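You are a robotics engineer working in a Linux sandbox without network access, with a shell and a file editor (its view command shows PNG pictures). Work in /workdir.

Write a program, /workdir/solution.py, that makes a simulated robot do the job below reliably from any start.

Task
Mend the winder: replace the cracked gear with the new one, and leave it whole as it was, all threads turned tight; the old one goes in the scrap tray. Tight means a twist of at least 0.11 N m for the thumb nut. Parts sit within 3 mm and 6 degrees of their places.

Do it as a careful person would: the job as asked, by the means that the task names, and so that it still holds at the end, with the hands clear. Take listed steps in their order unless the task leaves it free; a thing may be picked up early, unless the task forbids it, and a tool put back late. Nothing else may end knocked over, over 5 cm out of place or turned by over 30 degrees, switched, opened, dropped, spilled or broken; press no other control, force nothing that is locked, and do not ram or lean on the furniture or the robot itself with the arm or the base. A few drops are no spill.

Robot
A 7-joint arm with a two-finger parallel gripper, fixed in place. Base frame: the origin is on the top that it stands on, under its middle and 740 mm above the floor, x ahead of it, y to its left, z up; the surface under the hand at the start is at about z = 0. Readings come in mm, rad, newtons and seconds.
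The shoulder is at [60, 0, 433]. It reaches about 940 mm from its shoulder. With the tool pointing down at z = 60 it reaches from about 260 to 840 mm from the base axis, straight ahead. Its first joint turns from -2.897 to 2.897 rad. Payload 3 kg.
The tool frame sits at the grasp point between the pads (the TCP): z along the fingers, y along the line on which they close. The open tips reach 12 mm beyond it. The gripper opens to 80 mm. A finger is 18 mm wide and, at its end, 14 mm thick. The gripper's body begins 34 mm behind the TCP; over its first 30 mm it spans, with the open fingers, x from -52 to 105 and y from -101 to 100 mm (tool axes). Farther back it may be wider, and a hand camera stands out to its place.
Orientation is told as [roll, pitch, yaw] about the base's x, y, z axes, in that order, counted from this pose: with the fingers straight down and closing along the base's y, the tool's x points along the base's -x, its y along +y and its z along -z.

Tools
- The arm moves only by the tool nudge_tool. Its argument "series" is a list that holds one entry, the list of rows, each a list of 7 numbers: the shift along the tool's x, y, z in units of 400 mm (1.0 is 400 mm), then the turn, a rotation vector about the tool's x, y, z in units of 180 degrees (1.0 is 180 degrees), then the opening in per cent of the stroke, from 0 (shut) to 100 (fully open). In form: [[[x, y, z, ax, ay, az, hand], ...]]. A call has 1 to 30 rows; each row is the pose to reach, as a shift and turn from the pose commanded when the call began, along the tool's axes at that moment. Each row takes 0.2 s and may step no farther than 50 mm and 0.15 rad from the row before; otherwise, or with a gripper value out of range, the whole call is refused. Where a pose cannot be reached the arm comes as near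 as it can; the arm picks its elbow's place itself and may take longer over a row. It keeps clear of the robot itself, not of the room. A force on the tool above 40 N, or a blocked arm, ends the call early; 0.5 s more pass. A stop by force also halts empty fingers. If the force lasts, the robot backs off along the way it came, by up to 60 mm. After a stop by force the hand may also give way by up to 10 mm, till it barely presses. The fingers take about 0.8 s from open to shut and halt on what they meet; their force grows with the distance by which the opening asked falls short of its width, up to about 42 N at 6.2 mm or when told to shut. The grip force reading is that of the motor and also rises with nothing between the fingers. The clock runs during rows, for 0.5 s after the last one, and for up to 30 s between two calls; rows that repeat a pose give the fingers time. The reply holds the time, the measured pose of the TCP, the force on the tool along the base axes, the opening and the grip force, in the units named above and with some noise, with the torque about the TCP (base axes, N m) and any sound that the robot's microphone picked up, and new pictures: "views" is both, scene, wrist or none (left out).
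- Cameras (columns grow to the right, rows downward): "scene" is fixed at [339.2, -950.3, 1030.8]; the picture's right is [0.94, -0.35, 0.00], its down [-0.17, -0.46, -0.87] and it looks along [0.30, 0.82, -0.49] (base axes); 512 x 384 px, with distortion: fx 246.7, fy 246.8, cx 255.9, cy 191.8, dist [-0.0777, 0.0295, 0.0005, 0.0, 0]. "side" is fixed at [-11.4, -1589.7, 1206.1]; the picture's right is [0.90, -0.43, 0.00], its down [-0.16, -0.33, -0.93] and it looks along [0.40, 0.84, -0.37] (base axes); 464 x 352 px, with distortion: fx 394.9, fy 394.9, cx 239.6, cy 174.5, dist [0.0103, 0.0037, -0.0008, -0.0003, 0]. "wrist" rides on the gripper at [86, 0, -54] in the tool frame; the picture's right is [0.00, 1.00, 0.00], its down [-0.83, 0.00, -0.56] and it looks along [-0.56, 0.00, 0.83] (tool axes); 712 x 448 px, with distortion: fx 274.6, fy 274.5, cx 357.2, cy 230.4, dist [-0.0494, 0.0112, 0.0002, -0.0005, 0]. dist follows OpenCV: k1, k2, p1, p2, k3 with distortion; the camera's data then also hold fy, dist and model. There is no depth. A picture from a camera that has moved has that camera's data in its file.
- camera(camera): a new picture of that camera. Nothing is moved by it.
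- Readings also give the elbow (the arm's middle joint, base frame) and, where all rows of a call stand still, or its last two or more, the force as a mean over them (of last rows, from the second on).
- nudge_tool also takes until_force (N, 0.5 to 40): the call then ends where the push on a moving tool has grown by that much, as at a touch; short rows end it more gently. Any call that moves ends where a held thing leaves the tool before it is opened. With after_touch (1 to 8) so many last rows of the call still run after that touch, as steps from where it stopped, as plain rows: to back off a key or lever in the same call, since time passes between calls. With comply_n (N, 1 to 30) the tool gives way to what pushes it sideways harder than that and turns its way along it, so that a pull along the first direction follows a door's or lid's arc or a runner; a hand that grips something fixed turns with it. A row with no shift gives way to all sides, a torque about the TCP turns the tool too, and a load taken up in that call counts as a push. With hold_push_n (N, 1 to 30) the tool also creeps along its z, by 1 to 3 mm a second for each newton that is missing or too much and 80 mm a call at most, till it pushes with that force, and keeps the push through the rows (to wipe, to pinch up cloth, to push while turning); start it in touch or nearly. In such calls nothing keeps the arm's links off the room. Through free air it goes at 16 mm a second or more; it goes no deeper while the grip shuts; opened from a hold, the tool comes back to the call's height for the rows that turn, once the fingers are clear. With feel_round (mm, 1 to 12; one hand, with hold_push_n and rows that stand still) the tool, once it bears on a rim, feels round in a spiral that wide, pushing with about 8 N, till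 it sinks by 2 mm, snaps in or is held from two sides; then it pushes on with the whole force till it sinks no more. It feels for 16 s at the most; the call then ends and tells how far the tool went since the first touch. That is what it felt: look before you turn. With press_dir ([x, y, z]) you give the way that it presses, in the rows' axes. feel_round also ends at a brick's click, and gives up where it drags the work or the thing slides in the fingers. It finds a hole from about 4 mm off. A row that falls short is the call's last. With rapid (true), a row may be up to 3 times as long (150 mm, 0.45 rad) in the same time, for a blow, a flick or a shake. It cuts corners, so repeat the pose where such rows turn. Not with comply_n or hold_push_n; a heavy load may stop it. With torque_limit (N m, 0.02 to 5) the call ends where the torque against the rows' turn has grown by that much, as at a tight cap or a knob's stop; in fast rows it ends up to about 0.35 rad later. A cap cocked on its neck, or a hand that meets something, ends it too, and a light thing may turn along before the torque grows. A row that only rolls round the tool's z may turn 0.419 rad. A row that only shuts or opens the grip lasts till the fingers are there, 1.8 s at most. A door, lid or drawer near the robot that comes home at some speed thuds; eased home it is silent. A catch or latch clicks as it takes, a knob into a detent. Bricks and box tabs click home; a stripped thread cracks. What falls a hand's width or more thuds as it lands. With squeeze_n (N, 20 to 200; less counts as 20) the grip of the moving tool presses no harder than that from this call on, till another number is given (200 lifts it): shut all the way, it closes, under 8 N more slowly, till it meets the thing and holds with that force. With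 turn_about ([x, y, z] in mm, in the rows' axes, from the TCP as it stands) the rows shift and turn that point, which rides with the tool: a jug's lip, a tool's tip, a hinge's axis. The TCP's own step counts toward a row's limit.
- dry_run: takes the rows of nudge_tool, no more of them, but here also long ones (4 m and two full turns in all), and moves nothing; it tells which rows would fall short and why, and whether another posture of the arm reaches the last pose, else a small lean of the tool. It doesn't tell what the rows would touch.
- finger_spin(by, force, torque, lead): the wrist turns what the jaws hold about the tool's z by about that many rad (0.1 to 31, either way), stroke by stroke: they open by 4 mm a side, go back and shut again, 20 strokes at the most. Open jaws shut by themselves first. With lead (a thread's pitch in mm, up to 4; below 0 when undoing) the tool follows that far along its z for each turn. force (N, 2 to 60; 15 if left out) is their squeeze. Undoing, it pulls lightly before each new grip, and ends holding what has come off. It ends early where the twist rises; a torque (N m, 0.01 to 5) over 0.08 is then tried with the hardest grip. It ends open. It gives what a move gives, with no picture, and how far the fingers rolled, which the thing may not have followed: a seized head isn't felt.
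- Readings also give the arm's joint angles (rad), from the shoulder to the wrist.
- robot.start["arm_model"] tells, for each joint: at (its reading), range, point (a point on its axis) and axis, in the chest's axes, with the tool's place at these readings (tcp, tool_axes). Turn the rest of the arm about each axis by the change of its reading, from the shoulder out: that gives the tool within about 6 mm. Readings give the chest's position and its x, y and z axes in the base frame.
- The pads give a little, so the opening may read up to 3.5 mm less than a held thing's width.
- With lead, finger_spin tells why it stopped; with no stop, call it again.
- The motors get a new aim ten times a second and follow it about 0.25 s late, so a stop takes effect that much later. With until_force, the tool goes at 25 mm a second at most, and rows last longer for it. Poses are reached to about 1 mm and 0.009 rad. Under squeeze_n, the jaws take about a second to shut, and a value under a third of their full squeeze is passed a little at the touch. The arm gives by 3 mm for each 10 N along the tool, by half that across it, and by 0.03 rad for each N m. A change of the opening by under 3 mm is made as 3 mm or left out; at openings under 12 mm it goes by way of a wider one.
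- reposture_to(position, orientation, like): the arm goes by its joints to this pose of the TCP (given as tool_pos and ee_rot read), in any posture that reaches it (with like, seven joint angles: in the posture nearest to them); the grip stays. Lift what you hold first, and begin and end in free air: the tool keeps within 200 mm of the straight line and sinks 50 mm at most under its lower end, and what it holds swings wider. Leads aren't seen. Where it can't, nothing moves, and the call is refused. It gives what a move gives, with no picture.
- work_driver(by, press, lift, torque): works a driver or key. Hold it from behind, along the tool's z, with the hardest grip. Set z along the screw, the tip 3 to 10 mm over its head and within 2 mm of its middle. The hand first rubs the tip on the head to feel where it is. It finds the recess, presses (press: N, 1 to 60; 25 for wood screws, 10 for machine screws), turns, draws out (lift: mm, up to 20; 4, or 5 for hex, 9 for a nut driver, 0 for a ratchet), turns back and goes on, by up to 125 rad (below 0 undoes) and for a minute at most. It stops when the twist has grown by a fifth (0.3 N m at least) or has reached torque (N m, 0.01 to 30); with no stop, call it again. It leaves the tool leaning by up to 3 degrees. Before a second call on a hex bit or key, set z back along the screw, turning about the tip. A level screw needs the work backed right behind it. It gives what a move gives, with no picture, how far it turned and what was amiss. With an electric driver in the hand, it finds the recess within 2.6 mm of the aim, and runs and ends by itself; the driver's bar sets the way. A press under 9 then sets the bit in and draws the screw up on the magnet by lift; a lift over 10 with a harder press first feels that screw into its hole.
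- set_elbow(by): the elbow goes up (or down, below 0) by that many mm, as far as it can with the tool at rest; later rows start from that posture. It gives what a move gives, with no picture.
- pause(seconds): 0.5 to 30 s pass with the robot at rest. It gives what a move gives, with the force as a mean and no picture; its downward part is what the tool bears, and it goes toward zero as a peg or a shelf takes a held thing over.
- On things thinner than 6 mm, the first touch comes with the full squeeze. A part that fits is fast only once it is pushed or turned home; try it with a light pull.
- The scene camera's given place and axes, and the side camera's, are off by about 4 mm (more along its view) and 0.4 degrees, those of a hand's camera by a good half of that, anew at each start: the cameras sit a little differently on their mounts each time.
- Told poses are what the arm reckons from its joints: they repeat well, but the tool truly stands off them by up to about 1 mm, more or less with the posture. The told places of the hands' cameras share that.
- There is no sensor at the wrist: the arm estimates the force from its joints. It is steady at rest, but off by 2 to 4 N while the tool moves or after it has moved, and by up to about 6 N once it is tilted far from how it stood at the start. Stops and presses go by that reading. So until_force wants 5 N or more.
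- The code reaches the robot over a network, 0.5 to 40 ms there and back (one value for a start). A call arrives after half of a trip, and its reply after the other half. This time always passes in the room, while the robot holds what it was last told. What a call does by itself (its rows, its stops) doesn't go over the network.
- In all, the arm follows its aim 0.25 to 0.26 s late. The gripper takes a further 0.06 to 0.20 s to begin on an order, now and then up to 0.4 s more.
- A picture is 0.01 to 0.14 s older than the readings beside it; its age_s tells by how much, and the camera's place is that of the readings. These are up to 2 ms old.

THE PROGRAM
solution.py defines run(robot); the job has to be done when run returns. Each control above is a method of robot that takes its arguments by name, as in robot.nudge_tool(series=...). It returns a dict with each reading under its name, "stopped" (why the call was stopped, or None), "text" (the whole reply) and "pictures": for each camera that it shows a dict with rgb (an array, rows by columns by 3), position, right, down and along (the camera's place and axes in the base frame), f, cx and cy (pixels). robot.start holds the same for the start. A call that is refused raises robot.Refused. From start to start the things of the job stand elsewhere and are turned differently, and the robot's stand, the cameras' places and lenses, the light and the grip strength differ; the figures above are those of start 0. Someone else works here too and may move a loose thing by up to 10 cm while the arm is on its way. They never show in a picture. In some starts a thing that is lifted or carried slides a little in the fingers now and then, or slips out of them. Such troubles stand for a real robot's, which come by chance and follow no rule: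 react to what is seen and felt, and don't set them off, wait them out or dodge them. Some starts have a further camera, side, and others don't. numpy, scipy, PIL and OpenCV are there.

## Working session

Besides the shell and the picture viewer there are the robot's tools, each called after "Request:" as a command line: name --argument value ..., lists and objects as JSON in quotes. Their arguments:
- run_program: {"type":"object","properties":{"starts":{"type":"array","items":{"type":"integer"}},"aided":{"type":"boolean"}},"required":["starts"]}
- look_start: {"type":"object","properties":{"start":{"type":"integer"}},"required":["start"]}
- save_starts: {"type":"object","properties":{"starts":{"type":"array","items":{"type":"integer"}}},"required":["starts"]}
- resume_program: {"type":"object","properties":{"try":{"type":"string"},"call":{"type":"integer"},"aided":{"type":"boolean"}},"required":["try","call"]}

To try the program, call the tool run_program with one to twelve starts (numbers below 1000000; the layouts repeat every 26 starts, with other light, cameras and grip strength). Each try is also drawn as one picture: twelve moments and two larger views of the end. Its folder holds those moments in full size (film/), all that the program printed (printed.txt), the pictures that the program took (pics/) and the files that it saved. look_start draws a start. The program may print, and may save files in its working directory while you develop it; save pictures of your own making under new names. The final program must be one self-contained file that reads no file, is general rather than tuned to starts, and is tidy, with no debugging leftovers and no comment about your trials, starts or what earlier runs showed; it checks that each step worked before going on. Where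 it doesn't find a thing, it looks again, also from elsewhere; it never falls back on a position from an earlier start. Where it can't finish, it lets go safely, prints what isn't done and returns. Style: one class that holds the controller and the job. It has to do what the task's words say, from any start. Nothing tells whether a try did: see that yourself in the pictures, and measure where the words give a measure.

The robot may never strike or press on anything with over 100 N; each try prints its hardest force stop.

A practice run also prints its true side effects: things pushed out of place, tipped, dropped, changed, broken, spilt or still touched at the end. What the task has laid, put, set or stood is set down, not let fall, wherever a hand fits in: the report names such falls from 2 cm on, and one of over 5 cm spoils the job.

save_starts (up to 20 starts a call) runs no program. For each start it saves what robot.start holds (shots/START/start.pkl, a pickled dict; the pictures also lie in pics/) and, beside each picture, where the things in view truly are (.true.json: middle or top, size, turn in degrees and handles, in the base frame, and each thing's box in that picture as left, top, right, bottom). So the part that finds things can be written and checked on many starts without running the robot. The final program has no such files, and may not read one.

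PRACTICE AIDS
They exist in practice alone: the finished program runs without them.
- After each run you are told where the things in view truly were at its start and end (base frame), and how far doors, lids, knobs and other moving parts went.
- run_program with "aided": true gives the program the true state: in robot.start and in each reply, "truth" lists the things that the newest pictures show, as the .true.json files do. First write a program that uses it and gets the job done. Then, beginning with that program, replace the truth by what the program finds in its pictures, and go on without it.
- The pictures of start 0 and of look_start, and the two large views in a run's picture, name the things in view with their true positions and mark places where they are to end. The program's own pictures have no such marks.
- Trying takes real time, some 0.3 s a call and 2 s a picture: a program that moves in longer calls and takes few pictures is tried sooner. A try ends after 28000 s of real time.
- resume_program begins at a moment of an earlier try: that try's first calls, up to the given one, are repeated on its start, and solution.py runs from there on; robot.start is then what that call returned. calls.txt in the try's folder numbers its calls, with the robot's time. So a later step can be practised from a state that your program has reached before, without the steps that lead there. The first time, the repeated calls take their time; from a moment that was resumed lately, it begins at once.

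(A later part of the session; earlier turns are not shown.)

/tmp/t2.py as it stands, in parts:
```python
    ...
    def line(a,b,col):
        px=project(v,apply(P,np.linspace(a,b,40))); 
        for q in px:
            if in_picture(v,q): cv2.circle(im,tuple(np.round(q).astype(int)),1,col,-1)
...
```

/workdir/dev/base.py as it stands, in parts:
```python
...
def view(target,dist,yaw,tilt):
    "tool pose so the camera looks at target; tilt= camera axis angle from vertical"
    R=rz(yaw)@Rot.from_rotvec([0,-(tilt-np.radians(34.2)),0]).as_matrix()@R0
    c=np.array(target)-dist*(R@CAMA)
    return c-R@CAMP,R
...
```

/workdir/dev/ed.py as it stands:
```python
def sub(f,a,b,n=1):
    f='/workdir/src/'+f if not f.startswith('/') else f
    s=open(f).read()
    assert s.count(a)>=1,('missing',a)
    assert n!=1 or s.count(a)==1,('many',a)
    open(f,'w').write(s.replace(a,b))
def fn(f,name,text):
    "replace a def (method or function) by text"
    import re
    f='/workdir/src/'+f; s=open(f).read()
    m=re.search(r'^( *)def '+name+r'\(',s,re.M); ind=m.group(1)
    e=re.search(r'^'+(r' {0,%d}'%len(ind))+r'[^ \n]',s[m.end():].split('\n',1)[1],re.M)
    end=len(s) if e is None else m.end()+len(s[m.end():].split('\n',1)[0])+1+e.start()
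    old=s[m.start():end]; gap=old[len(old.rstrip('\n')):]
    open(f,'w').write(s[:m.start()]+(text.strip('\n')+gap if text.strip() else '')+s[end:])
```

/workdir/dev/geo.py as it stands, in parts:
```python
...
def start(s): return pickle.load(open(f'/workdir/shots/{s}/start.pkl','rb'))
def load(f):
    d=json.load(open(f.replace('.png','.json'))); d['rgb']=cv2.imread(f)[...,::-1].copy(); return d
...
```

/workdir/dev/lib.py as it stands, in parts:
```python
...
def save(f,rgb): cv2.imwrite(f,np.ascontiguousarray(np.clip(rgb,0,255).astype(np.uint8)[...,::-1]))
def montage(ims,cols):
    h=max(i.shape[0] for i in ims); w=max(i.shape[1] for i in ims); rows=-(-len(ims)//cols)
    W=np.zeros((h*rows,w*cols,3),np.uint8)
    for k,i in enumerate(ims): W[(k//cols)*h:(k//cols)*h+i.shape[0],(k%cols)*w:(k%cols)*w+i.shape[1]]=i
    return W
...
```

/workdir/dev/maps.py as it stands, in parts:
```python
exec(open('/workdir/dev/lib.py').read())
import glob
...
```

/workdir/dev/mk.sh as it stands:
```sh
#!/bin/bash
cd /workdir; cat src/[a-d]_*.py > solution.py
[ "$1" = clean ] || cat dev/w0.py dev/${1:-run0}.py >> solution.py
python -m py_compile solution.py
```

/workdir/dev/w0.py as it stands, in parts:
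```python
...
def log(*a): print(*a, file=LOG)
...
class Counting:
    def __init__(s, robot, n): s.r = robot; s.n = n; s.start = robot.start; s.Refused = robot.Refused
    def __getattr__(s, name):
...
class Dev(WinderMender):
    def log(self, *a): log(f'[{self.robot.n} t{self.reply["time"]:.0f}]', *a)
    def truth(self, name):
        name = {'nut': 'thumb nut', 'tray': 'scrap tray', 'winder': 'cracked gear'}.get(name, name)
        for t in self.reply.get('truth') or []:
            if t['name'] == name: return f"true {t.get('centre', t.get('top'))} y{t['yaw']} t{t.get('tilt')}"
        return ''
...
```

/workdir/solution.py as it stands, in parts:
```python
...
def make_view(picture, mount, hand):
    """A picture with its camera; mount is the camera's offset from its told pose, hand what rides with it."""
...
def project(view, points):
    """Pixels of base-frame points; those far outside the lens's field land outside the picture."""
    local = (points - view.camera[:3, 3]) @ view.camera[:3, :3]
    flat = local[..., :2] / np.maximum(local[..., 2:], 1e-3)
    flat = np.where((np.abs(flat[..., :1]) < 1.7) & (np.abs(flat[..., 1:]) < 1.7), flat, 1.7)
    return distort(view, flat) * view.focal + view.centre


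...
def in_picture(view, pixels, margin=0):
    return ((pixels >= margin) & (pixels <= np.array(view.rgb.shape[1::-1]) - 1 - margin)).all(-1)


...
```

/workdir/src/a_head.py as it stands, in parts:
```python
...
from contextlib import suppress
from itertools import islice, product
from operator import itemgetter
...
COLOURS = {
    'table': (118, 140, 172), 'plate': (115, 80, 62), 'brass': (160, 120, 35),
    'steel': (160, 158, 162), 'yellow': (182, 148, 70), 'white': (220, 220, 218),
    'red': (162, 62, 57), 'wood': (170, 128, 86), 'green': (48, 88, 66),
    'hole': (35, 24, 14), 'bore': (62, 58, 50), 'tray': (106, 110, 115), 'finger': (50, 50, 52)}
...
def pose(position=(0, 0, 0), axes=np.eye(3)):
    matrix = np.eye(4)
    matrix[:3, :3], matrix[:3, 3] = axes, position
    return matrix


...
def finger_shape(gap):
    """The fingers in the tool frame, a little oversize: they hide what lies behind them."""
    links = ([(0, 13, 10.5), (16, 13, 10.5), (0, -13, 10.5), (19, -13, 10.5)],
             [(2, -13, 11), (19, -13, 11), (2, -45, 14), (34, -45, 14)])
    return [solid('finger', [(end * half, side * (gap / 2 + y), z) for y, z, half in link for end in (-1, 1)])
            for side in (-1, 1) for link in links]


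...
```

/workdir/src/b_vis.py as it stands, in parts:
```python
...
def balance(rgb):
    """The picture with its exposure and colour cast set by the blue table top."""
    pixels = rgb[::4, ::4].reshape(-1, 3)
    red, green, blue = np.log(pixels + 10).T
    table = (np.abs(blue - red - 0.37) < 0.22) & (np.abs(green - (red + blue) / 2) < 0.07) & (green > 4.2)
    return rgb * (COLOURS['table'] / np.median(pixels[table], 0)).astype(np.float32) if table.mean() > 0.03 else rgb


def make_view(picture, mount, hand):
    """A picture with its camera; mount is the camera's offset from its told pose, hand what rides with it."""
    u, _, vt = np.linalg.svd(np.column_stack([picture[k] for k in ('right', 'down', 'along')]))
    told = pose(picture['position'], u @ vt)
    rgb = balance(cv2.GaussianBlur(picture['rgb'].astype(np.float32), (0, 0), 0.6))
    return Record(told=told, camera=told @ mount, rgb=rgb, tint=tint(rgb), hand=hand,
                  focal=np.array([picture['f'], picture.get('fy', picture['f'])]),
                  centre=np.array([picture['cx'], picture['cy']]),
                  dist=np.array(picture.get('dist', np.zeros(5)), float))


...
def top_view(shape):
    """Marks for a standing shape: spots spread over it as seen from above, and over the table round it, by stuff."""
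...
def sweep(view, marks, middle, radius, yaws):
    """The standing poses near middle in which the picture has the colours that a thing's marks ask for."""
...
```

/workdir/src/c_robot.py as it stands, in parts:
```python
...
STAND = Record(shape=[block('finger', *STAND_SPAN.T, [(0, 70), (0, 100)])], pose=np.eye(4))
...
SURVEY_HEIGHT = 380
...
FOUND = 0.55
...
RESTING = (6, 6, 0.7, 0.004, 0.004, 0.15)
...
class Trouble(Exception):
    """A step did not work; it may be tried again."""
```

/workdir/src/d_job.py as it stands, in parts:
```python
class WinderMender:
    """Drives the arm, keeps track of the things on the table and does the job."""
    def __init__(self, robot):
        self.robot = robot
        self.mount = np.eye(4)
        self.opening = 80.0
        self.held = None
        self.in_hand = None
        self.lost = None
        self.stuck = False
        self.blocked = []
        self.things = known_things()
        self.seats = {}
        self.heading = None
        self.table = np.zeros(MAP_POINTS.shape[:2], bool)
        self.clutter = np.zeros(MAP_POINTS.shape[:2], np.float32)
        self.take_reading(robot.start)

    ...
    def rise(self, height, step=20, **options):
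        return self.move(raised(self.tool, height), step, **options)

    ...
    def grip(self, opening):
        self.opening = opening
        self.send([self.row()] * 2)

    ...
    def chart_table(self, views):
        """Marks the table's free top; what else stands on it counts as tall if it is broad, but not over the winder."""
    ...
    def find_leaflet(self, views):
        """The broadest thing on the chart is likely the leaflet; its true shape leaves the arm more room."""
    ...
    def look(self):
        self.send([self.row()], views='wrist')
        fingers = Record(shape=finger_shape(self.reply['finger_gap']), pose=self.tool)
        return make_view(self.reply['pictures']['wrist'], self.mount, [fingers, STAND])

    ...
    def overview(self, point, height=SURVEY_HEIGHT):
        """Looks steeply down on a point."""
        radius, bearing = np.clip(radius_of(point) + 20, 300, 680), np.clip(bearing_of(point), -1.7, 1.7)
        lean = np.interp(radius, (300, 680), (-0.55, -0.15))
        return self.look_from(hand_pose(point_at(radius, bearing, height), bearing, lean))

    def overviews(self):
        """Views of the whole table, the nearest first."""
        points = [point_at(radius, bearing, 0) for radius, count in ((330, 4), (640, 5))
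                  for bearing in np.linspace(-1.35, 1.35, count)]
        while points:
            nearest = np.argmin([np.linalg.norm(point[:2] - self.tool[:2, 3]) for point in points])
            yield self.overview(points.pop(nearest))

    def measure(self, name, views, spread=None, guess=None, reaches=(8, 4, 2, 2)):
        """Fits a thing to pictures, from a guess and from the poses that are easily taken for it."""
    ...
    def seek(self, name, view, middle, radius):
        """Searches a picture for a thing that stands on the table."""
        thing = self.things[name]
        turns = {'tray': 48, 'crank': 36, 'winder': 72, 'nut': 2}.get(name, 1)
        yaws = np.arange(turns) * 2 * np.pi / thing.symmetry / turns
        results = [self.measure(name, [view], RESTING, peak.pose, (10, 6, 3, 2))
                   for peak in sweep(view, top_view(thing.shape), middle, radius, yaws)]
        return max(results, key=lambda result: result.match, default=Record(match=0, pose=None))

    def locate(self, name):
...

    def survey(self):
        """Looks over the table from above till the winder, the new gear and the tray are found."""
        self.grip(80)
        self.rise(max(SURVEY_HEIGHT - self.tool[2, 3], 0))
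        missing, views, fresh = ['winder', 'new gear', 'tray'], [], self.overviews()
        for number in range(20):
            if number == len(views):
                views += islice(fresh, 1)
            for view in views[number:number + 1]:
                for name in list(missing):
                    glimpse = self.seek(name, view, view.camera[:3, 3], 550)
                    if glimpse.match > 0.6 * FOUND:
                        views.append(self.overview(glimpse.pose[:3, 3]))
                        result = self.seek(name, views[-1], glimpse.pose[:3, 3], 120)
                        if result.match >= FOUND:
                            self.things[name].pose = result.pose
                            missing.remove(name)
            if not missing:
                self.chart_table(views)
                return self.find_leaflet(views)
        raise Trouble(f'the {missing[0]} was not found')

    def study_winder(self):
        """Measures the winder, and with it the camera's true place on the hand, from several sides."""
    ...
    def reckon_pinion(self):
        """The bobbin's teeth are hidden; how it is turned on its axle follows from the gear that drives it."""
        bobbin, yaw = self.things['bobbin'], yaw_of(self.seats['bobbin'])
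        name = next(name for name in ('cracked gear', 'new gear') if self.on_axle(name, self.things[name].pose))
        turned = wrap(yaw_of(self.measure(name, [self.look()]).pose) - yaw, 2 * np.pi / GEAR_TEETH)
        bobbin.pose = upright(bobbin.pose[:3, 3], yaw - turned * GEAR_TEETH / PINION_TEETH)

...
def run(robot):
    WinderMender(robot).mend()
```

View /workdir/runs/043_start140/film.png

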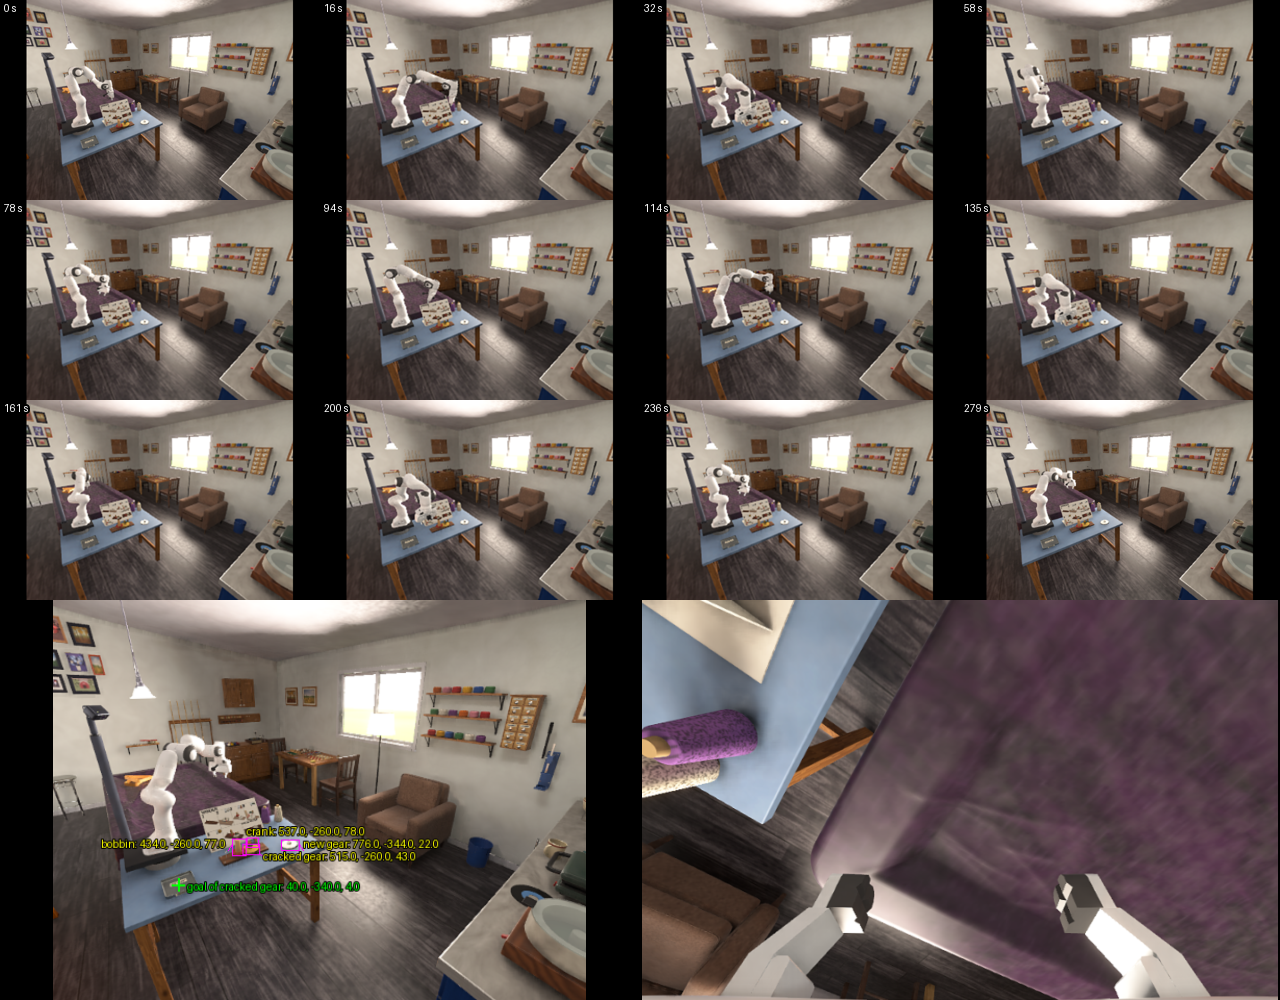

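```bash
cd /workdir; cat dev/lib.py; bash dev/mk.sh clean; cat > /tmp/t.py <<'E'
import sys; sys.path.insert(0,'/workdir/dev'); sys.path.insert(0,'/workdir')
from lib import *
import solution as S, pickle, cv2, numpy as np
rows=[]
for n in (5,9,22,26):
    d=pickle.load(open(f'/workdir/runs/043_start140/v{n:03d}.pkl','rb'))
    v=S.make_view(d['pic'],np.eye(4),[])
    rows.append(np.hstack([d['pic']['rgb'],np.clip(v.rgb,0,255).astype(np.uint8)]))
    for name,p in (('gear',(776,-310,12)),('tray',(40,-380,4)),('table',(650,-380,0))):
        px=S.project(v,np.array([p],float))[0]
        if S.in_picture(v,px,3): print(n,name,d['pic']['rgb'][int(px[1]),int(px[0])],v.rgb[int(px[1]),int(px[0])].round())
cv2.imwrite('/tmp/m140.png',cv2.resize(np.vstack(rows),None,fx=0.7,fy=0.7)[...,::-1])
E
python /tmp/t.py
```

```text
import os,sys,pickle,time,json
src=''.join(open('/workdir/src/'+f).read() for f in sorted(os.listdir('/workdir/src')) if f.endswith('.py') and f[0] in 'abcd')
exec(compile(src,'solution','exec'))
np.set_printoptions(precision=2,suppress=True,linewidth=170)
def draw(view,things,idx=None,sc=2,box=None):
    im=cv2.resize(np.clip(view.rgb,0,255).astype(np.uint8),None,fx=sc,fy=sc,interpolation=cv2.INTER_CUBIC)
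    for i in (range(len(things)) if idx is None else idx):
        b=outline(view,things,i)
        if not len(b.points): continue
        px=project(view,apply(things[i].pose,b.points)); off,pl=find_edges(view,px,b,2)
        for q,o,w in zip(px,off,pl):
            col=(0,255,0) if (abs(o)<0.6 and w>.5) else (0,255,255) if (abs(o)<1.2 and w>.5) else (255,0,255)
            cv2.circle(im,tuple(np.round(((q+.5)*sc-.5)*16).astype(int)),12,col,-1,cv2.LINE_AA,4)
    if box: im=im[int(box[1]*sc):int(box[3]*sc),int(box[0]*sc):int(box[2]*sc)]
    return im
def save(f,rgb): cv2.imwrite(f,np.ascontiguousarray(np.clip(rgb,0,255).astype(np.uint8)[...,::-1]))
def montage(ims,cols):
    h=max(i.shape[0] for i in ims); w=max(i.shape[1] for i in ims); rows=-(-len(ims)//cols)
    W=np.zeros((h*rows,w*cols,3),np.uint8)
    for k,i in enumerate(ims): W[(k//cols)*h:(k//cols)*h+i.shape[0],(k%cols)*w:(k%cols)*w+i.shape[1]]=i
    return W
def loadview(run,n,mount=None):
    d=pickle.load(open(f'/workdir/runs/{run}/v{n:03d}.pkl','rb'))
    v=make_view(d['pic'],d['mount'] if mount is None else mount,[Record(shape=finger_shape(d['gap']),pose=d['tool']),STAND]); v.d=d
    return v
TH=known_things()
def scene(v,name):
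    P=v.d['poses']; th=Record(shape=TH[name].shape,pose=P[name])
    return th,[Record(shape=TH[n].shape,pose=p) for n,p in P.items() if p is not None and n!=name]
def zoom(v,th,others,size=440):
    px=project(v,corners_of(th)); lo,hi=px.min(0),px.max(0); c=(lo+hi)/2; h=max((hi-lo).max()/2+10,25); sc=size/(2*h)
    c=np.clip(c,h,np.maximum(np.array([712,448])-h,h))
    return draw(v,[th]+others,[0],sc=sc,box=(c[0]-h,c[1]-h,c[0]+h,c[1]+h))
def overlay(run,n,name,spread=RESTING,size=440,guess=None):
    v=loadview(run,n); th,o=scene(v,name)
    if guess is not None: th.pose=guess
    r=fit([v],th,o,spread); th.pose=r.pose
    im=zoom(v,th,o,size).copy(); cv2.putText(im,f'{n} {r.match:.2f}',(5,20),0,.7,(255,255,255),2)
    return im
5 gear [255 251 227] [255. 251. 227.]
5 table [132 137 148] [133. 138. 149.]
9 gear [255 255 233] [255. 255. 233.]
9 table [151 154 163] [151. 154. 164.]
22 table [176 168 170] [176. 168. 170.]
26 gear [255 255 237] [255. 255. 238.]
26 table [144 150 162] [144. 150. 162.]
```

View /tmp/m140.png

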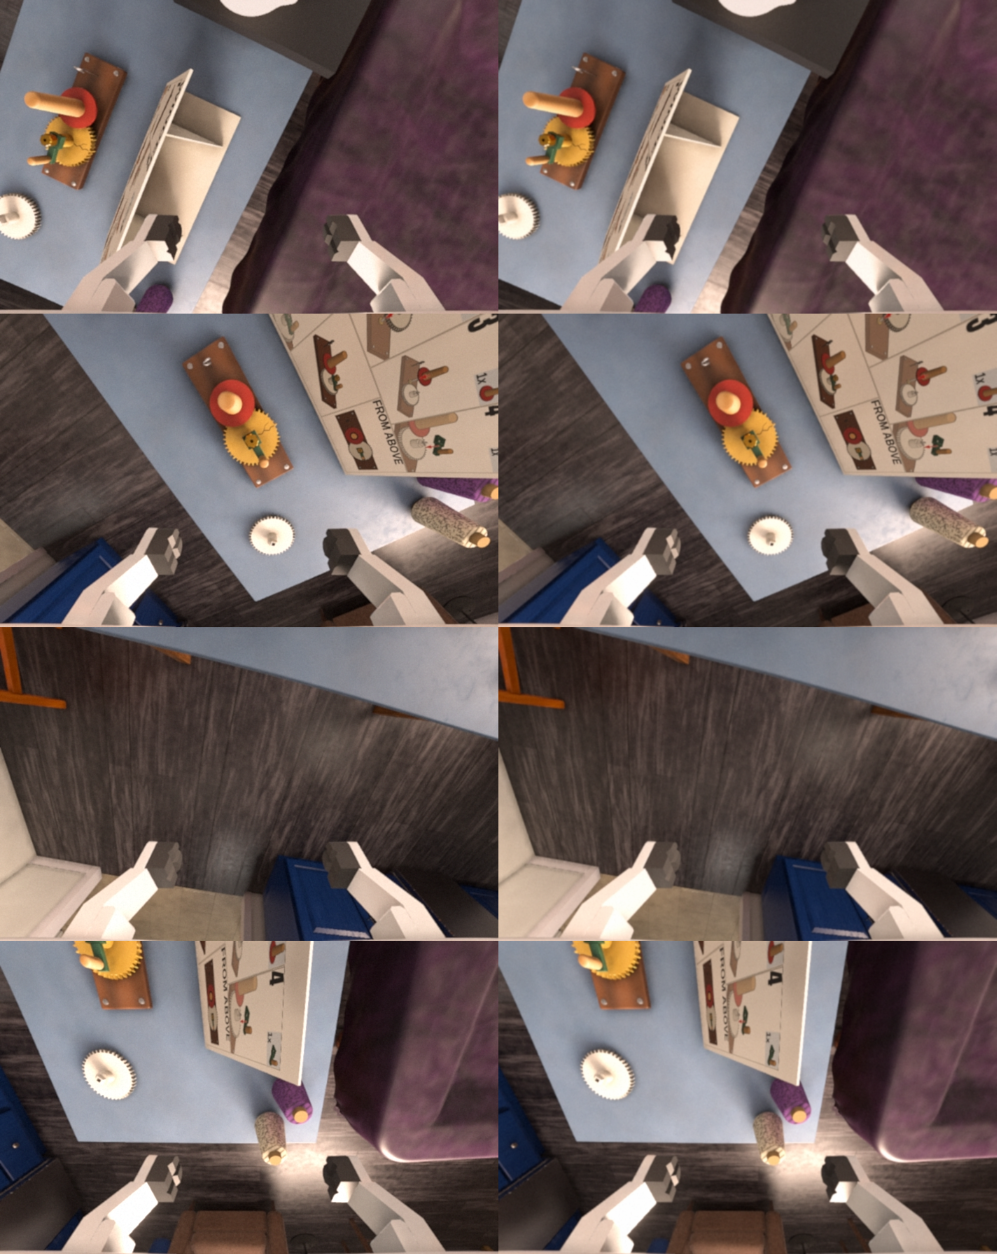

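Request:
save_starts --starts '[140,200,201,202,203,204,205,206,207,208,209,210,211,212,213,214,215,216,217,218]'

```text
shots/140: start.pkl, pics/000_scene.true.json, pics/000_wrist.true.json, pics/000_side.true.json
shots/200: start.pkl, pics/000_scene.true.json, pics/000_wrist.true.json, pics/000_side.true.json
shots/201: start.pkl, pics/000_scene.true.json, pics/000_wrist.true.json, pics/000_side.true.json
shots/202: start.pkl, pics/000_scene.true.json, pics/000_wrist.true.json, pics/000_side.true.json
shots/203: start.pkl, pics/000_scene.true.json, pics/000_wrist.true.json, pics/000_side.true.json
shots/204: start.pkl, pics/000_scene.true.json, pics/000_wrist.true.json, pics/000_side.true.json
shots/205: start.pkl, pics/000_scene.true.json, pics/000_wrist.true.json, pics/000_side.true.json
shots/206: start.pkl, pics/000_scene.true.json, pics/000_wrist.true.json, pics/000_side.true.json
shots/207: start.pkl, pics/000_scene.true.json, pics/000_wrist.true.json, pics/000_side.true.json
shots/208: start.pkl, pics/000_scene.true.json, pics/000_wrist.true.json, pics/000_side.true.json
shots/209: start.pkl, pics/000_scene.true.json, pics/000_wrist.true.json, pics/000_side.true.json
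shots/210: start.pkl, pics/000_scene.true.json, pics/000_wrist.true.json, pics/000_side.true.json
shots/211: start.pkl, pics/000_scene.true.json, pics/000_wrist.true.json, pics/000_side.true.json
shots/212: start.pkl, pics/000_scene.true.json, pics/000_wrist.true.json, pics/000_side.true.json
shots/213: start.pkl, pics/000_scene.true.json, pics/000_wrist.true.json, pics/000_side.true.json
shots/214: start.pkl, pics/000_scene.true.json, pics/000_wrist.true.json, pics/000_side.true.json
shots/215: start.pkl, pics/000_scene.true.json, pics/000_wrist.true.json, pics/000_side.true.json
shots/216: start.pkl, pics/000_scene.true.json, pics/000_wrist.true.json, pics/000_side.true.json
shots/217: start.pkl, pics/000_scene.true.json, pics/000_wrist.true.json, pics/000_side.true.json
shots/218: start.pkl, pics/000_scene.true.json, pics/000_wrist.true.json, pics/000_side.true.json
```

Request:
save_starts --starts '[219,220,221,222,223,224,225,226,227,228,229,230,231,232,233,234,235,236,237,238]'

```text
shots/219: start.pkl, pics/000_scene.true.json, pics/000_wrist.true.json, pics/000_side.true.json
shots/220: start.pkl, pics/000_scene.true.json, pics/000_wrist.true.json, pics/000_side.true.json
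shots/221: start.pkl, pics/000_scene.true.json, pics/000_wrist.true.json, pics/000_side.true.json
shots/222: start.pkl, pics/000_scene.true.json, pics/000_wrist.true.json, pics/000_side.true.json
shots/223: start.pkl, pics/000_scene.true.json, pics/000_wrist.true.json, pics/000_side.true.json
shots/224: start.pkl, pics/000_scene.true.json, pics/000_wrist.true.json, pics/000_side.true.json
shots/225: start.pkl, pics/000_scene.true.json, pics/000_wrist.true.json, pics/000_side.true.json
shots/226: start.pkl, pics/000_scene.true.json, pics/000_wrist.true.json, pics/000_side.true.json
shots/227: start.pkl, pics/000_scene.true.json, pics/000_wrist.true.json, pics/000_side.true.json
shots/228: start.pkl, pics/000_scene.true.json, pics/000_wrist.true.json, pics/000_side.true.json
shots/229: start.pkl, pics/000_scene.true.json, pics/000_wrist.true.json, pics/000_side.true.json
shots/230: start.pkl, pics/000_scene.true.json, pics/000_wrist.true.json, pics/000_side.true.json
shots/231: start.pkl, pics/000_scene.true.json, pics/000_wrist.true.json, pics/000_side.true.json
shots/232: start.pkl, pics/000_scene.true.json, pics/000_wrist.true.json, pics/000_side.true.json
shots/233: start.pkl, pics/000_scene.true.json, pics/000_wrist.true.json, pics/000_side.true.json
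shots/234: start.pkl, pics/000_scene.true.json, pics/000_wrist.true.json, pics/000_side.true.json
shots/235: start.pkl, pics/000_scene.true.json, pics/000_wrist.true.json, pics/000_side.true.json
shots/236: start.pkl, pics/000_scene.true.json, pics/000_wrist.true.json, pics/000_side.true.json
shots/237: start.pkl, pics/000_scene.true.json, pics/000_wrist.true.json, pics/000_side.true.json
shots/238: start.pkl, pics/000_scene.true.json, pics/000_wrist.true.json, pics/000_side.true.json
```

Request:
save_starts --starts '[239,240,241,242,243,244,245,246,247,248,249,250,251,252,253,254,255,256,257,258]'

```text
shots/239: start.pkl, pics/000_scene.true.json, pics/000_wrist.true.json, pics/000_side.true.json
shots/240: start.pkl, pics/000_scene.true.json, pics/000_wrist.true.json, pics/000_side.true.json
shots/241: start.pkl, pics/000_scene.true.json, pics/000_wrist.true.json, pics/000_side.true.json
shots/242: start.pkl, pics/000_scene.true.json, pics/000_wrist.true.json, pics/000_side.true.json
shots/243: start.pkl, pics/000_scene.true.json, pics/000_wrist.true.json, pics/000_side.true.json
shots/244: start.pkl, pics/000_scene.true.json, pics/000_wrist.true.json, pics/000_side.true.json
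shots/245: start.pkl, pics/000_scene.true.json, pics/000_wrist.true.json, pics/000_side.true.json
shots/246: start.pkl, pics/000_scene.true.json, pics/000_wrist.true.json, pics/000_side.true.json
shots/247: start.pkl, pics/000_scene.true.json, pics/000_wrist.true.json, pics/000_side.true.json
shots/248: start.pkl, pics/000_scene.true.json, pics/000_wrist.true.json, pics/000_side.true.json
shots/249: start.pkl, pics/000_scene.true.json, pics/000_wrist.true.json, pics/000_side.true.json
shots/250: start.pkl, pics/000_scene.true.json, pics/000_wrist.true.json, pics/000_side.true.json
shots/251: start.pkl, pics/000_scene.true.json, pics/000_wrist.true.json, pics/000_side.true.json
shots/252: start.pkl, pics/000_scene.true.json, pics/000_wrist.true.json, pics/000_side.true.json
shots/253: start.pkl, pics/000_scene.true.json, pics/000_wrist.true.json, pics/000_side.true.json
shots/254: start.pkl, pics/000_scene.true.json, pics/000_wrist.true.json, pics/000_side.true.json
shots/255: start.pkl, pics/000_scene.true.json, pics/000_wrist.true.json, pics/000_side.true.json
shots/256: start.pkl, pics/000_scene.true.json, pics/000_wrist.true.json, pics/000_side.true.json
shots/257: start.pkl, pics/000_scene.true.json, pics/000_wrist.true.json, pics/000_side.true.json
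shots/258: start.pkl, pics/000_scene.true.json, pics/000_wrist.true.json, pics/000_side.true.json
```

```bash
cd /workdir; cat > /tmp/t.py <<'E'
import sys; sys.path.insert(0,'/workdir/dev')
from lib import *
import glob
res=[]
for f in sorted(glob.glob('/workdir/shots/*/start.pkl'),key=lambda f:int(f.split('/')[-2])):
    n=int(f.split('/')[-2]); d=pickle.load(open(f,'rb')); p=d['pictures']['wrist']; rgb=cv2.GaussianBlur(p['rgb'].astype(np.float32),(0,0),1.5)
    px=rgb[::4,::4].reshape(-1,3); r,g,b=np.log(px+10).T
    cand=(np.abs(g-(r+b)/2)<0.1)&(g>4.2)&(b-r<0.75)
    top=np.sort((b-r)[cand])[::-1][int(0.02*len(px))]
    t=cand&(b-r>top-0.15); col=np.median(px[t],0); L=np.log(col+10)
    H,W=rgb.shape[:2]
    strip=rgb[-3:,W//2-60:W//2+60].reshape(-1,3); w=np.median(strip,0); Lw=np.log(w+10)
    res.append((L[2]-L[0],n,col,L[1]-(L[0]+L[2])/2,t.mean(),w,Lw[2]-Lw[0],p['rgb']))
res.sort(key=lambda x:x[0])
for x in res[:12]+res[-6:]: print(x[1],x[1]%26,'b-r %.2f g %.2f share %.2f'%(x[0],x[3],x[4]),x[2].round(),x[5].round(),'%.2f'%x[6])
a=np.array([[x[0],x[3],x[2][1],x[4]] for x in res]); print(len(a),np.percentile(a,[0,5,50,95,100],axis=0))
dark=sorted(res,key=lambda x:x[2][1]); print([(x[1],x[2][1].round()) for x in dark[:5]+dark[-5:]])
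save('/tmp/m.png',montage([cv2.putText(cv2.resize(x[7],None,fx=.45,fy=.45),str(x[1]),(5,20),0,.7,(0,255,0),2) for x in res[:8]+res[-4:]+dark[:4]+dark[-4:]],4))
E
python /tmp/t.py
```

```text
140 10 b-r 0.09 g -0.02 share 0.20 [131. 135. 145.] [73. 52. 43.] -0.45
204 22 b-r 0.15 g -0.01 share 0.26 [145. 157. 171.] [75. 53. 40.] -0.53
23 23 b-r 0.17 g 0.02 share 0.27 [137. 153. 163.] [173. 162. 151.] -0.13
18 18 b-r 0.17 g 0.00 share 0.32 [155. 171. 186.] [135. 106.  87.] -0.40
211 3 b-r 0.18 g -0.01 share 0.29 [133. 145. 162.] [21. 33. 64.] 0.89
212 4 b-r 0.19 g -0.02 share 0.23 [108. 118. 133.] [25. 32. 42.] 0.40
218 10 b-r 0.20 g 0.00 share 0.21 [132. 147. 163.] [163. 155. 151.] -0.07
223 15 b-r 0.20 g -0.01 share 0.27 [117. 129. 145.] [92. 71. 59.] -0.38
244 10 b-r 0.20 g -0.01 share 0.24 [136. 150. 168.] [125.  99.  84.] -0.36
229 21 b-r 0.20 g 0.01 share 0.24 [130. 146. 161.] [117. 100.  88.] -0.26
200 18 b-r 0.20 g -0.00 share 0.26 [112. 125. 140.] [36. 26. 21.] -0.39
250 16 b-r 0.20 g -0.02 share 0.22 [120. 132. 150.] [81. 64. 55.] -0.33
107 3 b-r 0.37 g 0.02 share 0.26 [107. 134. 160.] [32. 35. 55.] 0.45
235 1 b-r 0.38 g -0.01 share 0.22 [123. 149. 184.] [66. 53. 48.] -0.27
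209 1 b-r 0.38 g -0.01 share 0.24 [127. 154. 191.] [110. 111. 115.] 0.04
17 17 b-r 0.40 g -0.04 share 0.43 [ 84. 100. 130.] [197. 199. 214.] 0.08
245 11 b-r 0.41 g -0.00 share 0.28 [104. 130. 161.] [77. 69. 80.] 0.03
104 0 b-r 0.44 g -0.00 share 0.36 [115. 145. 184.] [30. 43. 71.] 0.70
106 [[  0.09  -0.04 100.04   0.17]
 [  0.2   -0.02 118.05   0.21]
 [  0.28  -0.01 145.45   0.26]
 [  0.37   0.02 175.42   0.36]
 [  0.44   0.03 198.5    0.46]]
[(17, np.float32(100.0)), (219, np.float32(108.0)), (123, np.float32(109.0)), (257, np.float32(112.0)), (6, np.float32(113.0)), (122, np.float32(176.0)), (234, np.float32(176.0)), (201, np.float32(181.0)), (113, np.float32(198.0)), (224, np.float32(198.0))]
```

View /tmp/m.png

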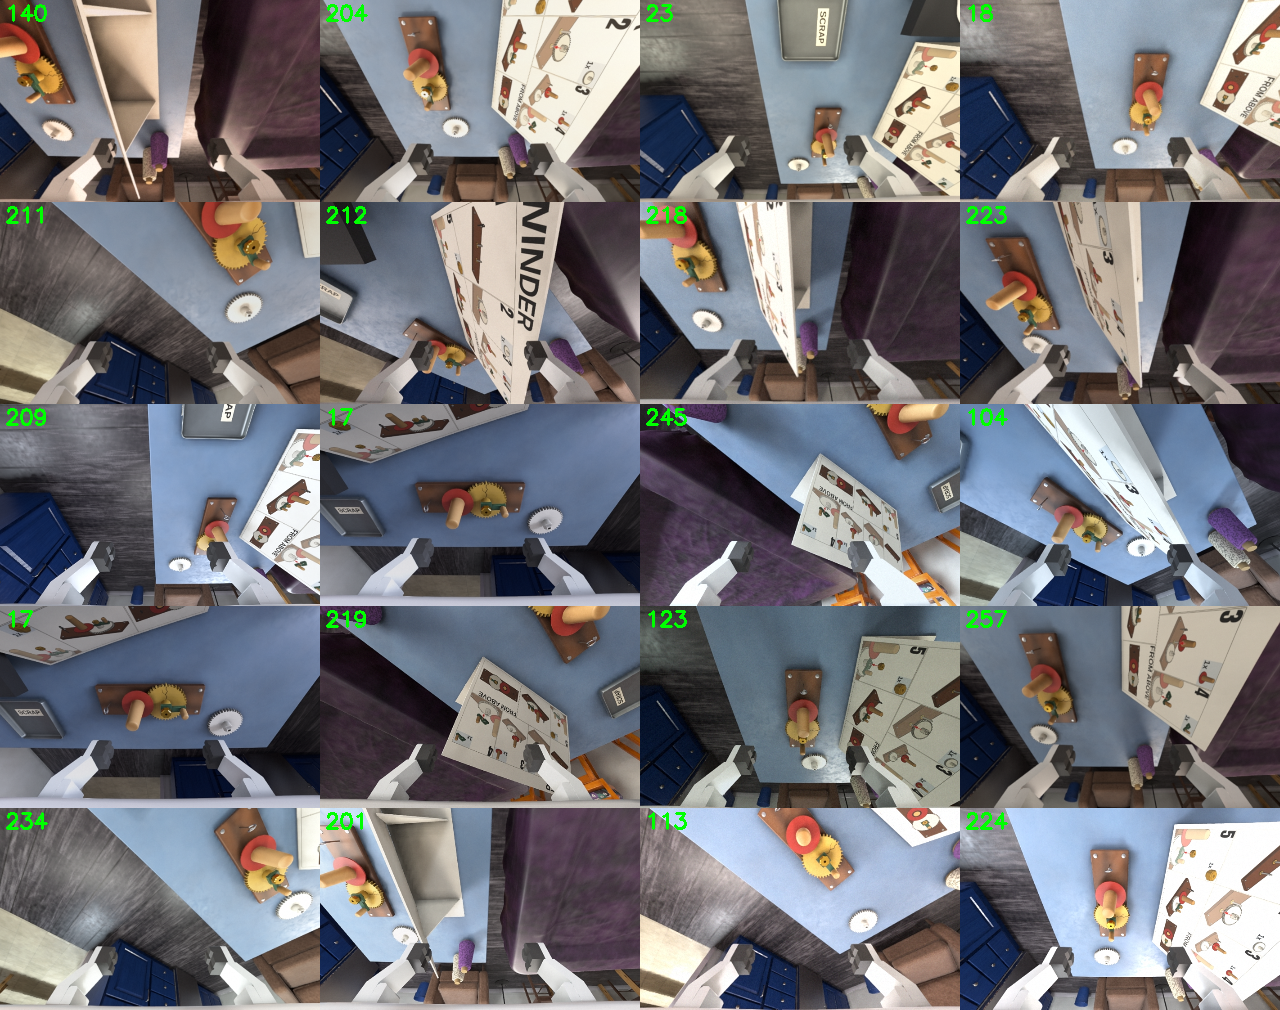

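```bash
cd /workdir; python - <<'E'
import sys; sys.path.insert(0,'dev')
from ed import *
B,D='b_vis.py','d_job.py'
fn(B,'balance','''
def table_colour(rgb, usual=None):
    """The colour of the table top in a picture: that of its bluest bright parts, or of those that are as usual."""
    pixels = cv2.blur(rgb, (3, 3))[::4, ::4].reshape(-1, 3)
    red, green, blue = np.log(pixels + 10.0).T
    blueness = np.where((np.abs(green - (red + blue) / 2) < 0.08) & (green > 4.2) & (blue - red < 0.7), blue - red, -1)
    if usual is None:
        return np.median(pixels[blueness > np.percentile(blueness, 98) - 0.15], 0)
    table = np.abs(blueness - np.log((usual[2] + 10) / (usual[0] + 10)) - 0.04) < 0.17
    return np.median(pixels[table], 0) if table.mean() > 0.03 else usual
''')
sub(B,'''def make_view(picture, mount, hand):
    """A picture with its camera; mount is the camera's offset from its told pose, hand what rides with it."""
''','''def make_view(picture, mount, light, hand):
    """A picture with its camera, and with exposure and colour cast set by the table top.

    mount: the camera's offset from its told pose; light: the table's usual colour; hand: what hides part of the view.
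    """
''')
sub(B,"""    rgb = balance(cv2.GaussianBlur(picture['rgb'].astype(np.float32), (0, 0), 0.6))
""","""    gain = COLOURS['table'] / table_colour(picture['rgb'], light)
    rgb = cv2.GaussianBlur((picture['rgb'] * gain).astype(np.float32), (0, 0), 0.6)
""")
sub(D,"self.mount, [fingers, STAND])","self.mount, self.light, [fingers, STAND])")
sub(D,"""        self.mount = np.eye(4)
""","""        self.mount = np.eye(4)
        self.light = table_colour(robot.start['pictures']['wrist']['rgb'])
""")
sub('/workdir/dev/lib.py',"if mount is None else mount,[","if mount is None else mount,light_of(run),[")
sub('/workdir/dev/lib.py',"def loadview(","""def light_of(run):
    import glob
    f=sorted(glob.glob('/workdir/runs/*_'+run.split('_')[1]+'/pics/000_wrist.png'))[0]
    return table_colour(np.ascontiguousarray(cv2.imread(f)[...,::-1]))
def loadview(""")
sub('/workdir/dev/w0.py',"s.start = robot.start;","s.start = robot.start if robot.start['time'] == 0 else dict(robot.start, pictures=dict(wrist=dict(rgb=np.ascontiguousarray(cv2.imread(sorted(glob.glob('/workdir/runs/*_' + os.getcwd().split('_')[-1] + '/pics/000_wrist.png'))[0])[..., ::-1]))));")
E
cat > dev/det.py <<'E'
"detection on the start pictures"
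import sys; sys.path.insert(0,'/workdir/dev')
from lib import *
import glob
class R: pass
out=[]
for f in sorted(glob.glob('/workdir/shots/*/start.pkl'),key=lambda f:int(f.split('/')[-2]))[int(sys.argv[1])::2]:
    n=int(f.split('/')[-2]); r=R(); r.start=pickle.load(open(f,'rb')); m=WinderMender(r)
    v=make_view(r.start['pictures']['wrist'],np.eye(4),m.light,[Record(shape=finger_shape(80),pose=m.tool),STAND])
    T=json.load(open(f.replace('start.pkl','pics/000_wrist.true.json'))); T=T['things'] if isinstance(T,dict) else T
    T={t['name']:t for t in T}; line=[]
    for name,tn in (('winder','cracked gear'),('new gear','new gear'),('tray','scrap tray')):
        g=m.seek(name,v,v.camera[:3,3],550); t=T.get(tn); c=None if t is None else np.array(t.get('centre',t.get('top')))
        if c is not None:
            px=project(v,c[None])[0]; vis=in_picture(v,px,35) and px[1]<v.centre[1]+0.42*v.focal[1] and np.abs(c-v.camera[:3,3])[:2].max()<550
            ok=g.pose is not None and np.linalg.norm(g.pose[:2,3]-c[:2])<20
        else: vis=ok=False
        if vis: out.append((name,g.match if ok else 0))
        if vis and (not ok or g.match<0.5): line.append(f'{name} LOW {g.match:.2f} {ok} px {px.round()}')
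        if not ok and g.match>0.33: line.append(f'{name} FALSE {g.match:.2f} {g.pose[:2,3].round()}')
    if line: print(n,line,flush=True)
for name in ('winder','new gear','tray'): a=[x for k,x in out if k==name]; print(name,len(a),np.percentile(a,[0,10,50]))
E
python dev/det.py 0 > /tmp/d0 2>&1 & python dev/det.py 1 > /tmp/d1 2>&1; wait; cat /tmp/d0 /tmp/d1
cat > /tmp/t.py <<'E'
import sys; sys.path.insert(0,'/workdir/dev')
from lib import *
class R: pass
r=R(); r.start=pickle.load(open('/workdir/shots/140/start.pkl','rb')); m=WinderMender(r); print(m.light)
for n in (5,9,12,15,19,22,26):
    v=loadview('043_start140',n)
    print(n,table_colour(v.d['pic']['rgb'],m.light),[(k,round(g.match,2),None if g.pose is None else g.pose[:2,3].round()) for k in ('new gear','tray') for g in [m.seek(k,v,v.camera[:3,3],550)]])
E
python /tmp/t.py
```

```text
14 ['new gear LOW 0.08 False px [233. 314.]']
18 ['new gear LOW 0.42 True px [366. 331.]']
104 ['new gear LOW 0.49 True px [404. 324.]']
110 ['new gear LOW 0.49 True px [181. 291.]']
114 ['new gear LOW 0.45 True px [352. 333.]']
201 ['new gear LOW 0.09 False px [191. 291.]']
211 ['new gear LOW 0.36 True px [544. 242.]']
217 ['new gear LOW 0.43 True px [363. 344.]']
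223 ['new gear LOW 0.09 False px [172. 320.]']
233 ['new gear LOW 0.15 False px [499. 315.]', 'tray LOW 0.20 False px [163. 294.]']
241 ['new gear LOW 0.08 False px [172. 300.]']
247 ['new gear LOW 0.38 True px [307. 327.]', 'tray FALSE 0.35 [663. -93.]']
253 ['new gear LOW 0.46 True px [391. 316.]']
winder 47 [0.76 0.83 0.89]
new gear 31 [0.   0.   0.53]
tray 9 [0.   0.49 0.71]
5 ['new gear LOW 0.10 False px [173. 326.]']
7 ['new gear LOW 0.46 True px [270. 314.]']
13 ['new gear LOW 0.49 True px [561. 294.]']
15 ['new gear LOW 0.44 True px [358. 323.]']
21 ['new gear LOW 0.46 True px [267. 302.]']
109 ['new gear LOW 0.45 True px [199. 278.]']
119 ['new gear LOW 0.09 False px [166. 298.]']
121 ['new gear LOW 0.12 False px [502. 333.]', 'tray LOW 0.12 False px [145. 318.]']
123 ['tray FALSE 0.46 [359. -33.]']
204 ['new gear LOW 0.47 True px [301. 287.]']
206 ['new gear LOW 0.36 True px [569. 291.]']
210 ['new gear LOW 0.00 False px [223. 332.]']
214 ['new gear LOW 0.47 True px [261. 297.]']
216 ['tray FALSE 0.41 [547.  24.]']
218 ['new gear LOW 0.37 True px [146. 271.]']
220 ['new gear LOW 0.44 True px [367. 319.]']
222 ['new gear LOW 0.33 True px [284. 343.]', 'tray FALSE 0.33 [ 841. -281.]']
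232 ['new gear LOW 0.49 True px [560. 273.]']
236 ['new gear LOW 0.44 True px [350. 324.]']
244 ['tray FALSE 0.36 [382. -28.]']
250 ['new gear LOW 0.46 True px [173. 285.]']
258 ['new gear LOW 0.22 False px [515. 305.]']
winder 49 [0.81 0.86 0.89]
new gear 42 [0.   0.03 0.53]
tray 7 [0.   0.32 0.67]
[132. 135. 145.]
5 [125. 130. 140.] [('new gear', np.float64(0.55), array([ 773., -344.])), ('tray', np.float64(0.21), array([364.,  20.]))]
9 [132. 137. 147.] [('new gear', np.float64(0.58), array([ 774., -342.])), ('tray', np.float64(0.2), array([625., -58.]))]
12 [133. 136. 146.] [('new gear', np.float64(0.55), array([ 775., -342.])), ('tray', np.float64(0.31), array([1054.,  -45.]))]
15 [107. 111. 122.] [('new gear', np.float64(0.2), array([  63., -299.])), ('tray', np.float64(0.61), array([  36., -337.]))]
19 [106. 110. 121.] [('new gear', np.float64(0.16), array([   7., -288.])), ('tray', np.float64(0.82), array([  38., -337.]))]
22 [140. 139. 146.] [('new gear', 0, None), ('tray', np.float64(0.11), array([ 593., -557.]))]
26 [158. 162. 173.] [('new gear', np.float64(0.11), array([724.,  82.])), ('tray', np.float64(0.18), array([638., -47.]))]
```

```bash
cd /workdir; python - <<'E'
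import glob,re
import numpy as np
for name in ('winder','new gear','tray'):
    acc=[];false=[]
    for d in sorted(glob.glob('runs/03[2-9]_*')+glob.glob('runs/04*')):
        try: L=open(d+'/log.txt').read().split('=== step 0')[0]
        except: continue
        S=[(float(m.group(1)),np.array([float(m.group(2)),float(m.group(3))])) for m in re.finditer(r'seek '+name+r' v\d+ (\d\.\d+) \(([-\d.]+),([-\d.]+)',L)]
        if not S or 'start140' in d: continue
        acc.append((S[-1][0],d[-11:],[s for s,p in S[:-1] if np.linalg.norm(p-S[-1][1])<20])); false+= [s for s,p in S if np.linalg.norm(p-S[-1][1])>20]
    print(name,len(acc),sorted(acc)[:9],'FALSE',sorted(false)[-6:])
    print('  all confirm tries', sorted(x for a in acc for x in a[2][1::2]))
E
```

```text
winder 36 [(0.88, '/032_start7', [0.86]), (0.88, '033_start11', [0.88]), (0.88, '036_start31', [0.89]), (0.89, '/034_start0', [0.87]), (0.89, '/035_start5', [0.88]), (0.89, '032_start11', [0.9]), (0.89, '032_start20', [0.88]), (0.89, '033_start20', [0.88]), (0.89, '036_start30', [0.9])] FALSE []
  all confirm tries []
new gear 36 [(0.69, '037_start59', [0.64]), (0.7, '035_start23', [0.65]), (0.71, '/035_start4', [0.66]), (0.71, '43_start132', [0.68]), (0.72, '/032_start7', [0.69]), (0.73, '/035_start5', [0.63]), (0.73, '035_start17', [0.68]), (0.73, '43_start135', [0.69]), (0.74, '036_start31', [0.68])] FALSE [0.18, 0.18, 0.19, 0.19, 0.19, 0.2]
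  all confirm tries []
tray 36 [(0.62, '/033_start3', [0.88]), (0.62, '43_start133', [0.64]), (0.71, '036_start34', [0.37]), (0.76, '033_start11', [0.47]), (0.77, '/032_start8', [0.53]), (0.78, '/035_start5', [0.61]), (0.78, '032_start11', [0.49]), (0.8, '/034_start0', [0.79]), (0.81, '035_start17', [0.9])] FALSE [0.35, 0.35, 0.35, 0.36, 0.37, 0.38]
  all confirm tries [0.84]
```

```bash
cd /workdir; python - <<'E'
import sys; sys.path.insert(0,'dev')
from ed import *
A,B,D='a_head.py','b_vis.py','d_job.py'
fn(D,'survey','''
    def survey(self):
        """Looks over the table from above till the winder, the new gear and the tray are plainly seen."""
        self.grip(80)
        self.rise(max(SURVEY_HEIGHT - self.tool[2, 3], 0))
        results, views = dict.fromkeys(('winder', 'new gear', 'tray'), best_of([])), []
        for view in self.overviews():
            fresh = [view]
            for name in [name for name in results if results[name].match < FOUND]:
                glimpse = best_of(self.seek(name, each, each.camera[:3, 3], 550) for each in fresh)
                if glimpse.match > 0.6 * FOUND:
                    fresh.append(self.overview(glimpse.pose[:3, 3]))
                    results[name] = best_of([results[name], self.seek(name, fresh[-1], glimpse.pose[:3, 3], 120)])
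            views += fresh
            if all(result.match >= FOUND for result in results.values()):
                break
        for name, result in results.items():
            if result.match < 0.7 * FOUND:
                raise Trouble(f'the {name} was not found')
            self.things[name].pose = result.pose
        self.chart_table(views)
        self.find_leaflet(views)
''')
sub(D,"""        results = [self.measure(name, [view], RESTING, peak.pose, (10, 6, 3, 2))
                   for peak in sweep(view, top_view(thing.shape), middle, radius, yaws)]
        return max(results, key=lambda result: result.match, default=Record(match=0, pose=None))
""","""        return best_of(self.measure(name, [view], RESTING, peak.pose, (10, 6, 3, 2))
                       for peak in sweep(view, top_view(thing.shape), middle, radius, yaws))
""")
s=open('src/b_vis.py').read().rstrip('\n')+'''


def best_of(results):
    return max(results, key=lambda result: result.match, default=Record(match=0, pose=None))


'''
open('src/b_vis.py','w').write(s)
sub(A,"from itertools import islice, product","from itertools import product")
E
bash dev/mk.sh
```

```text
(no output)
```

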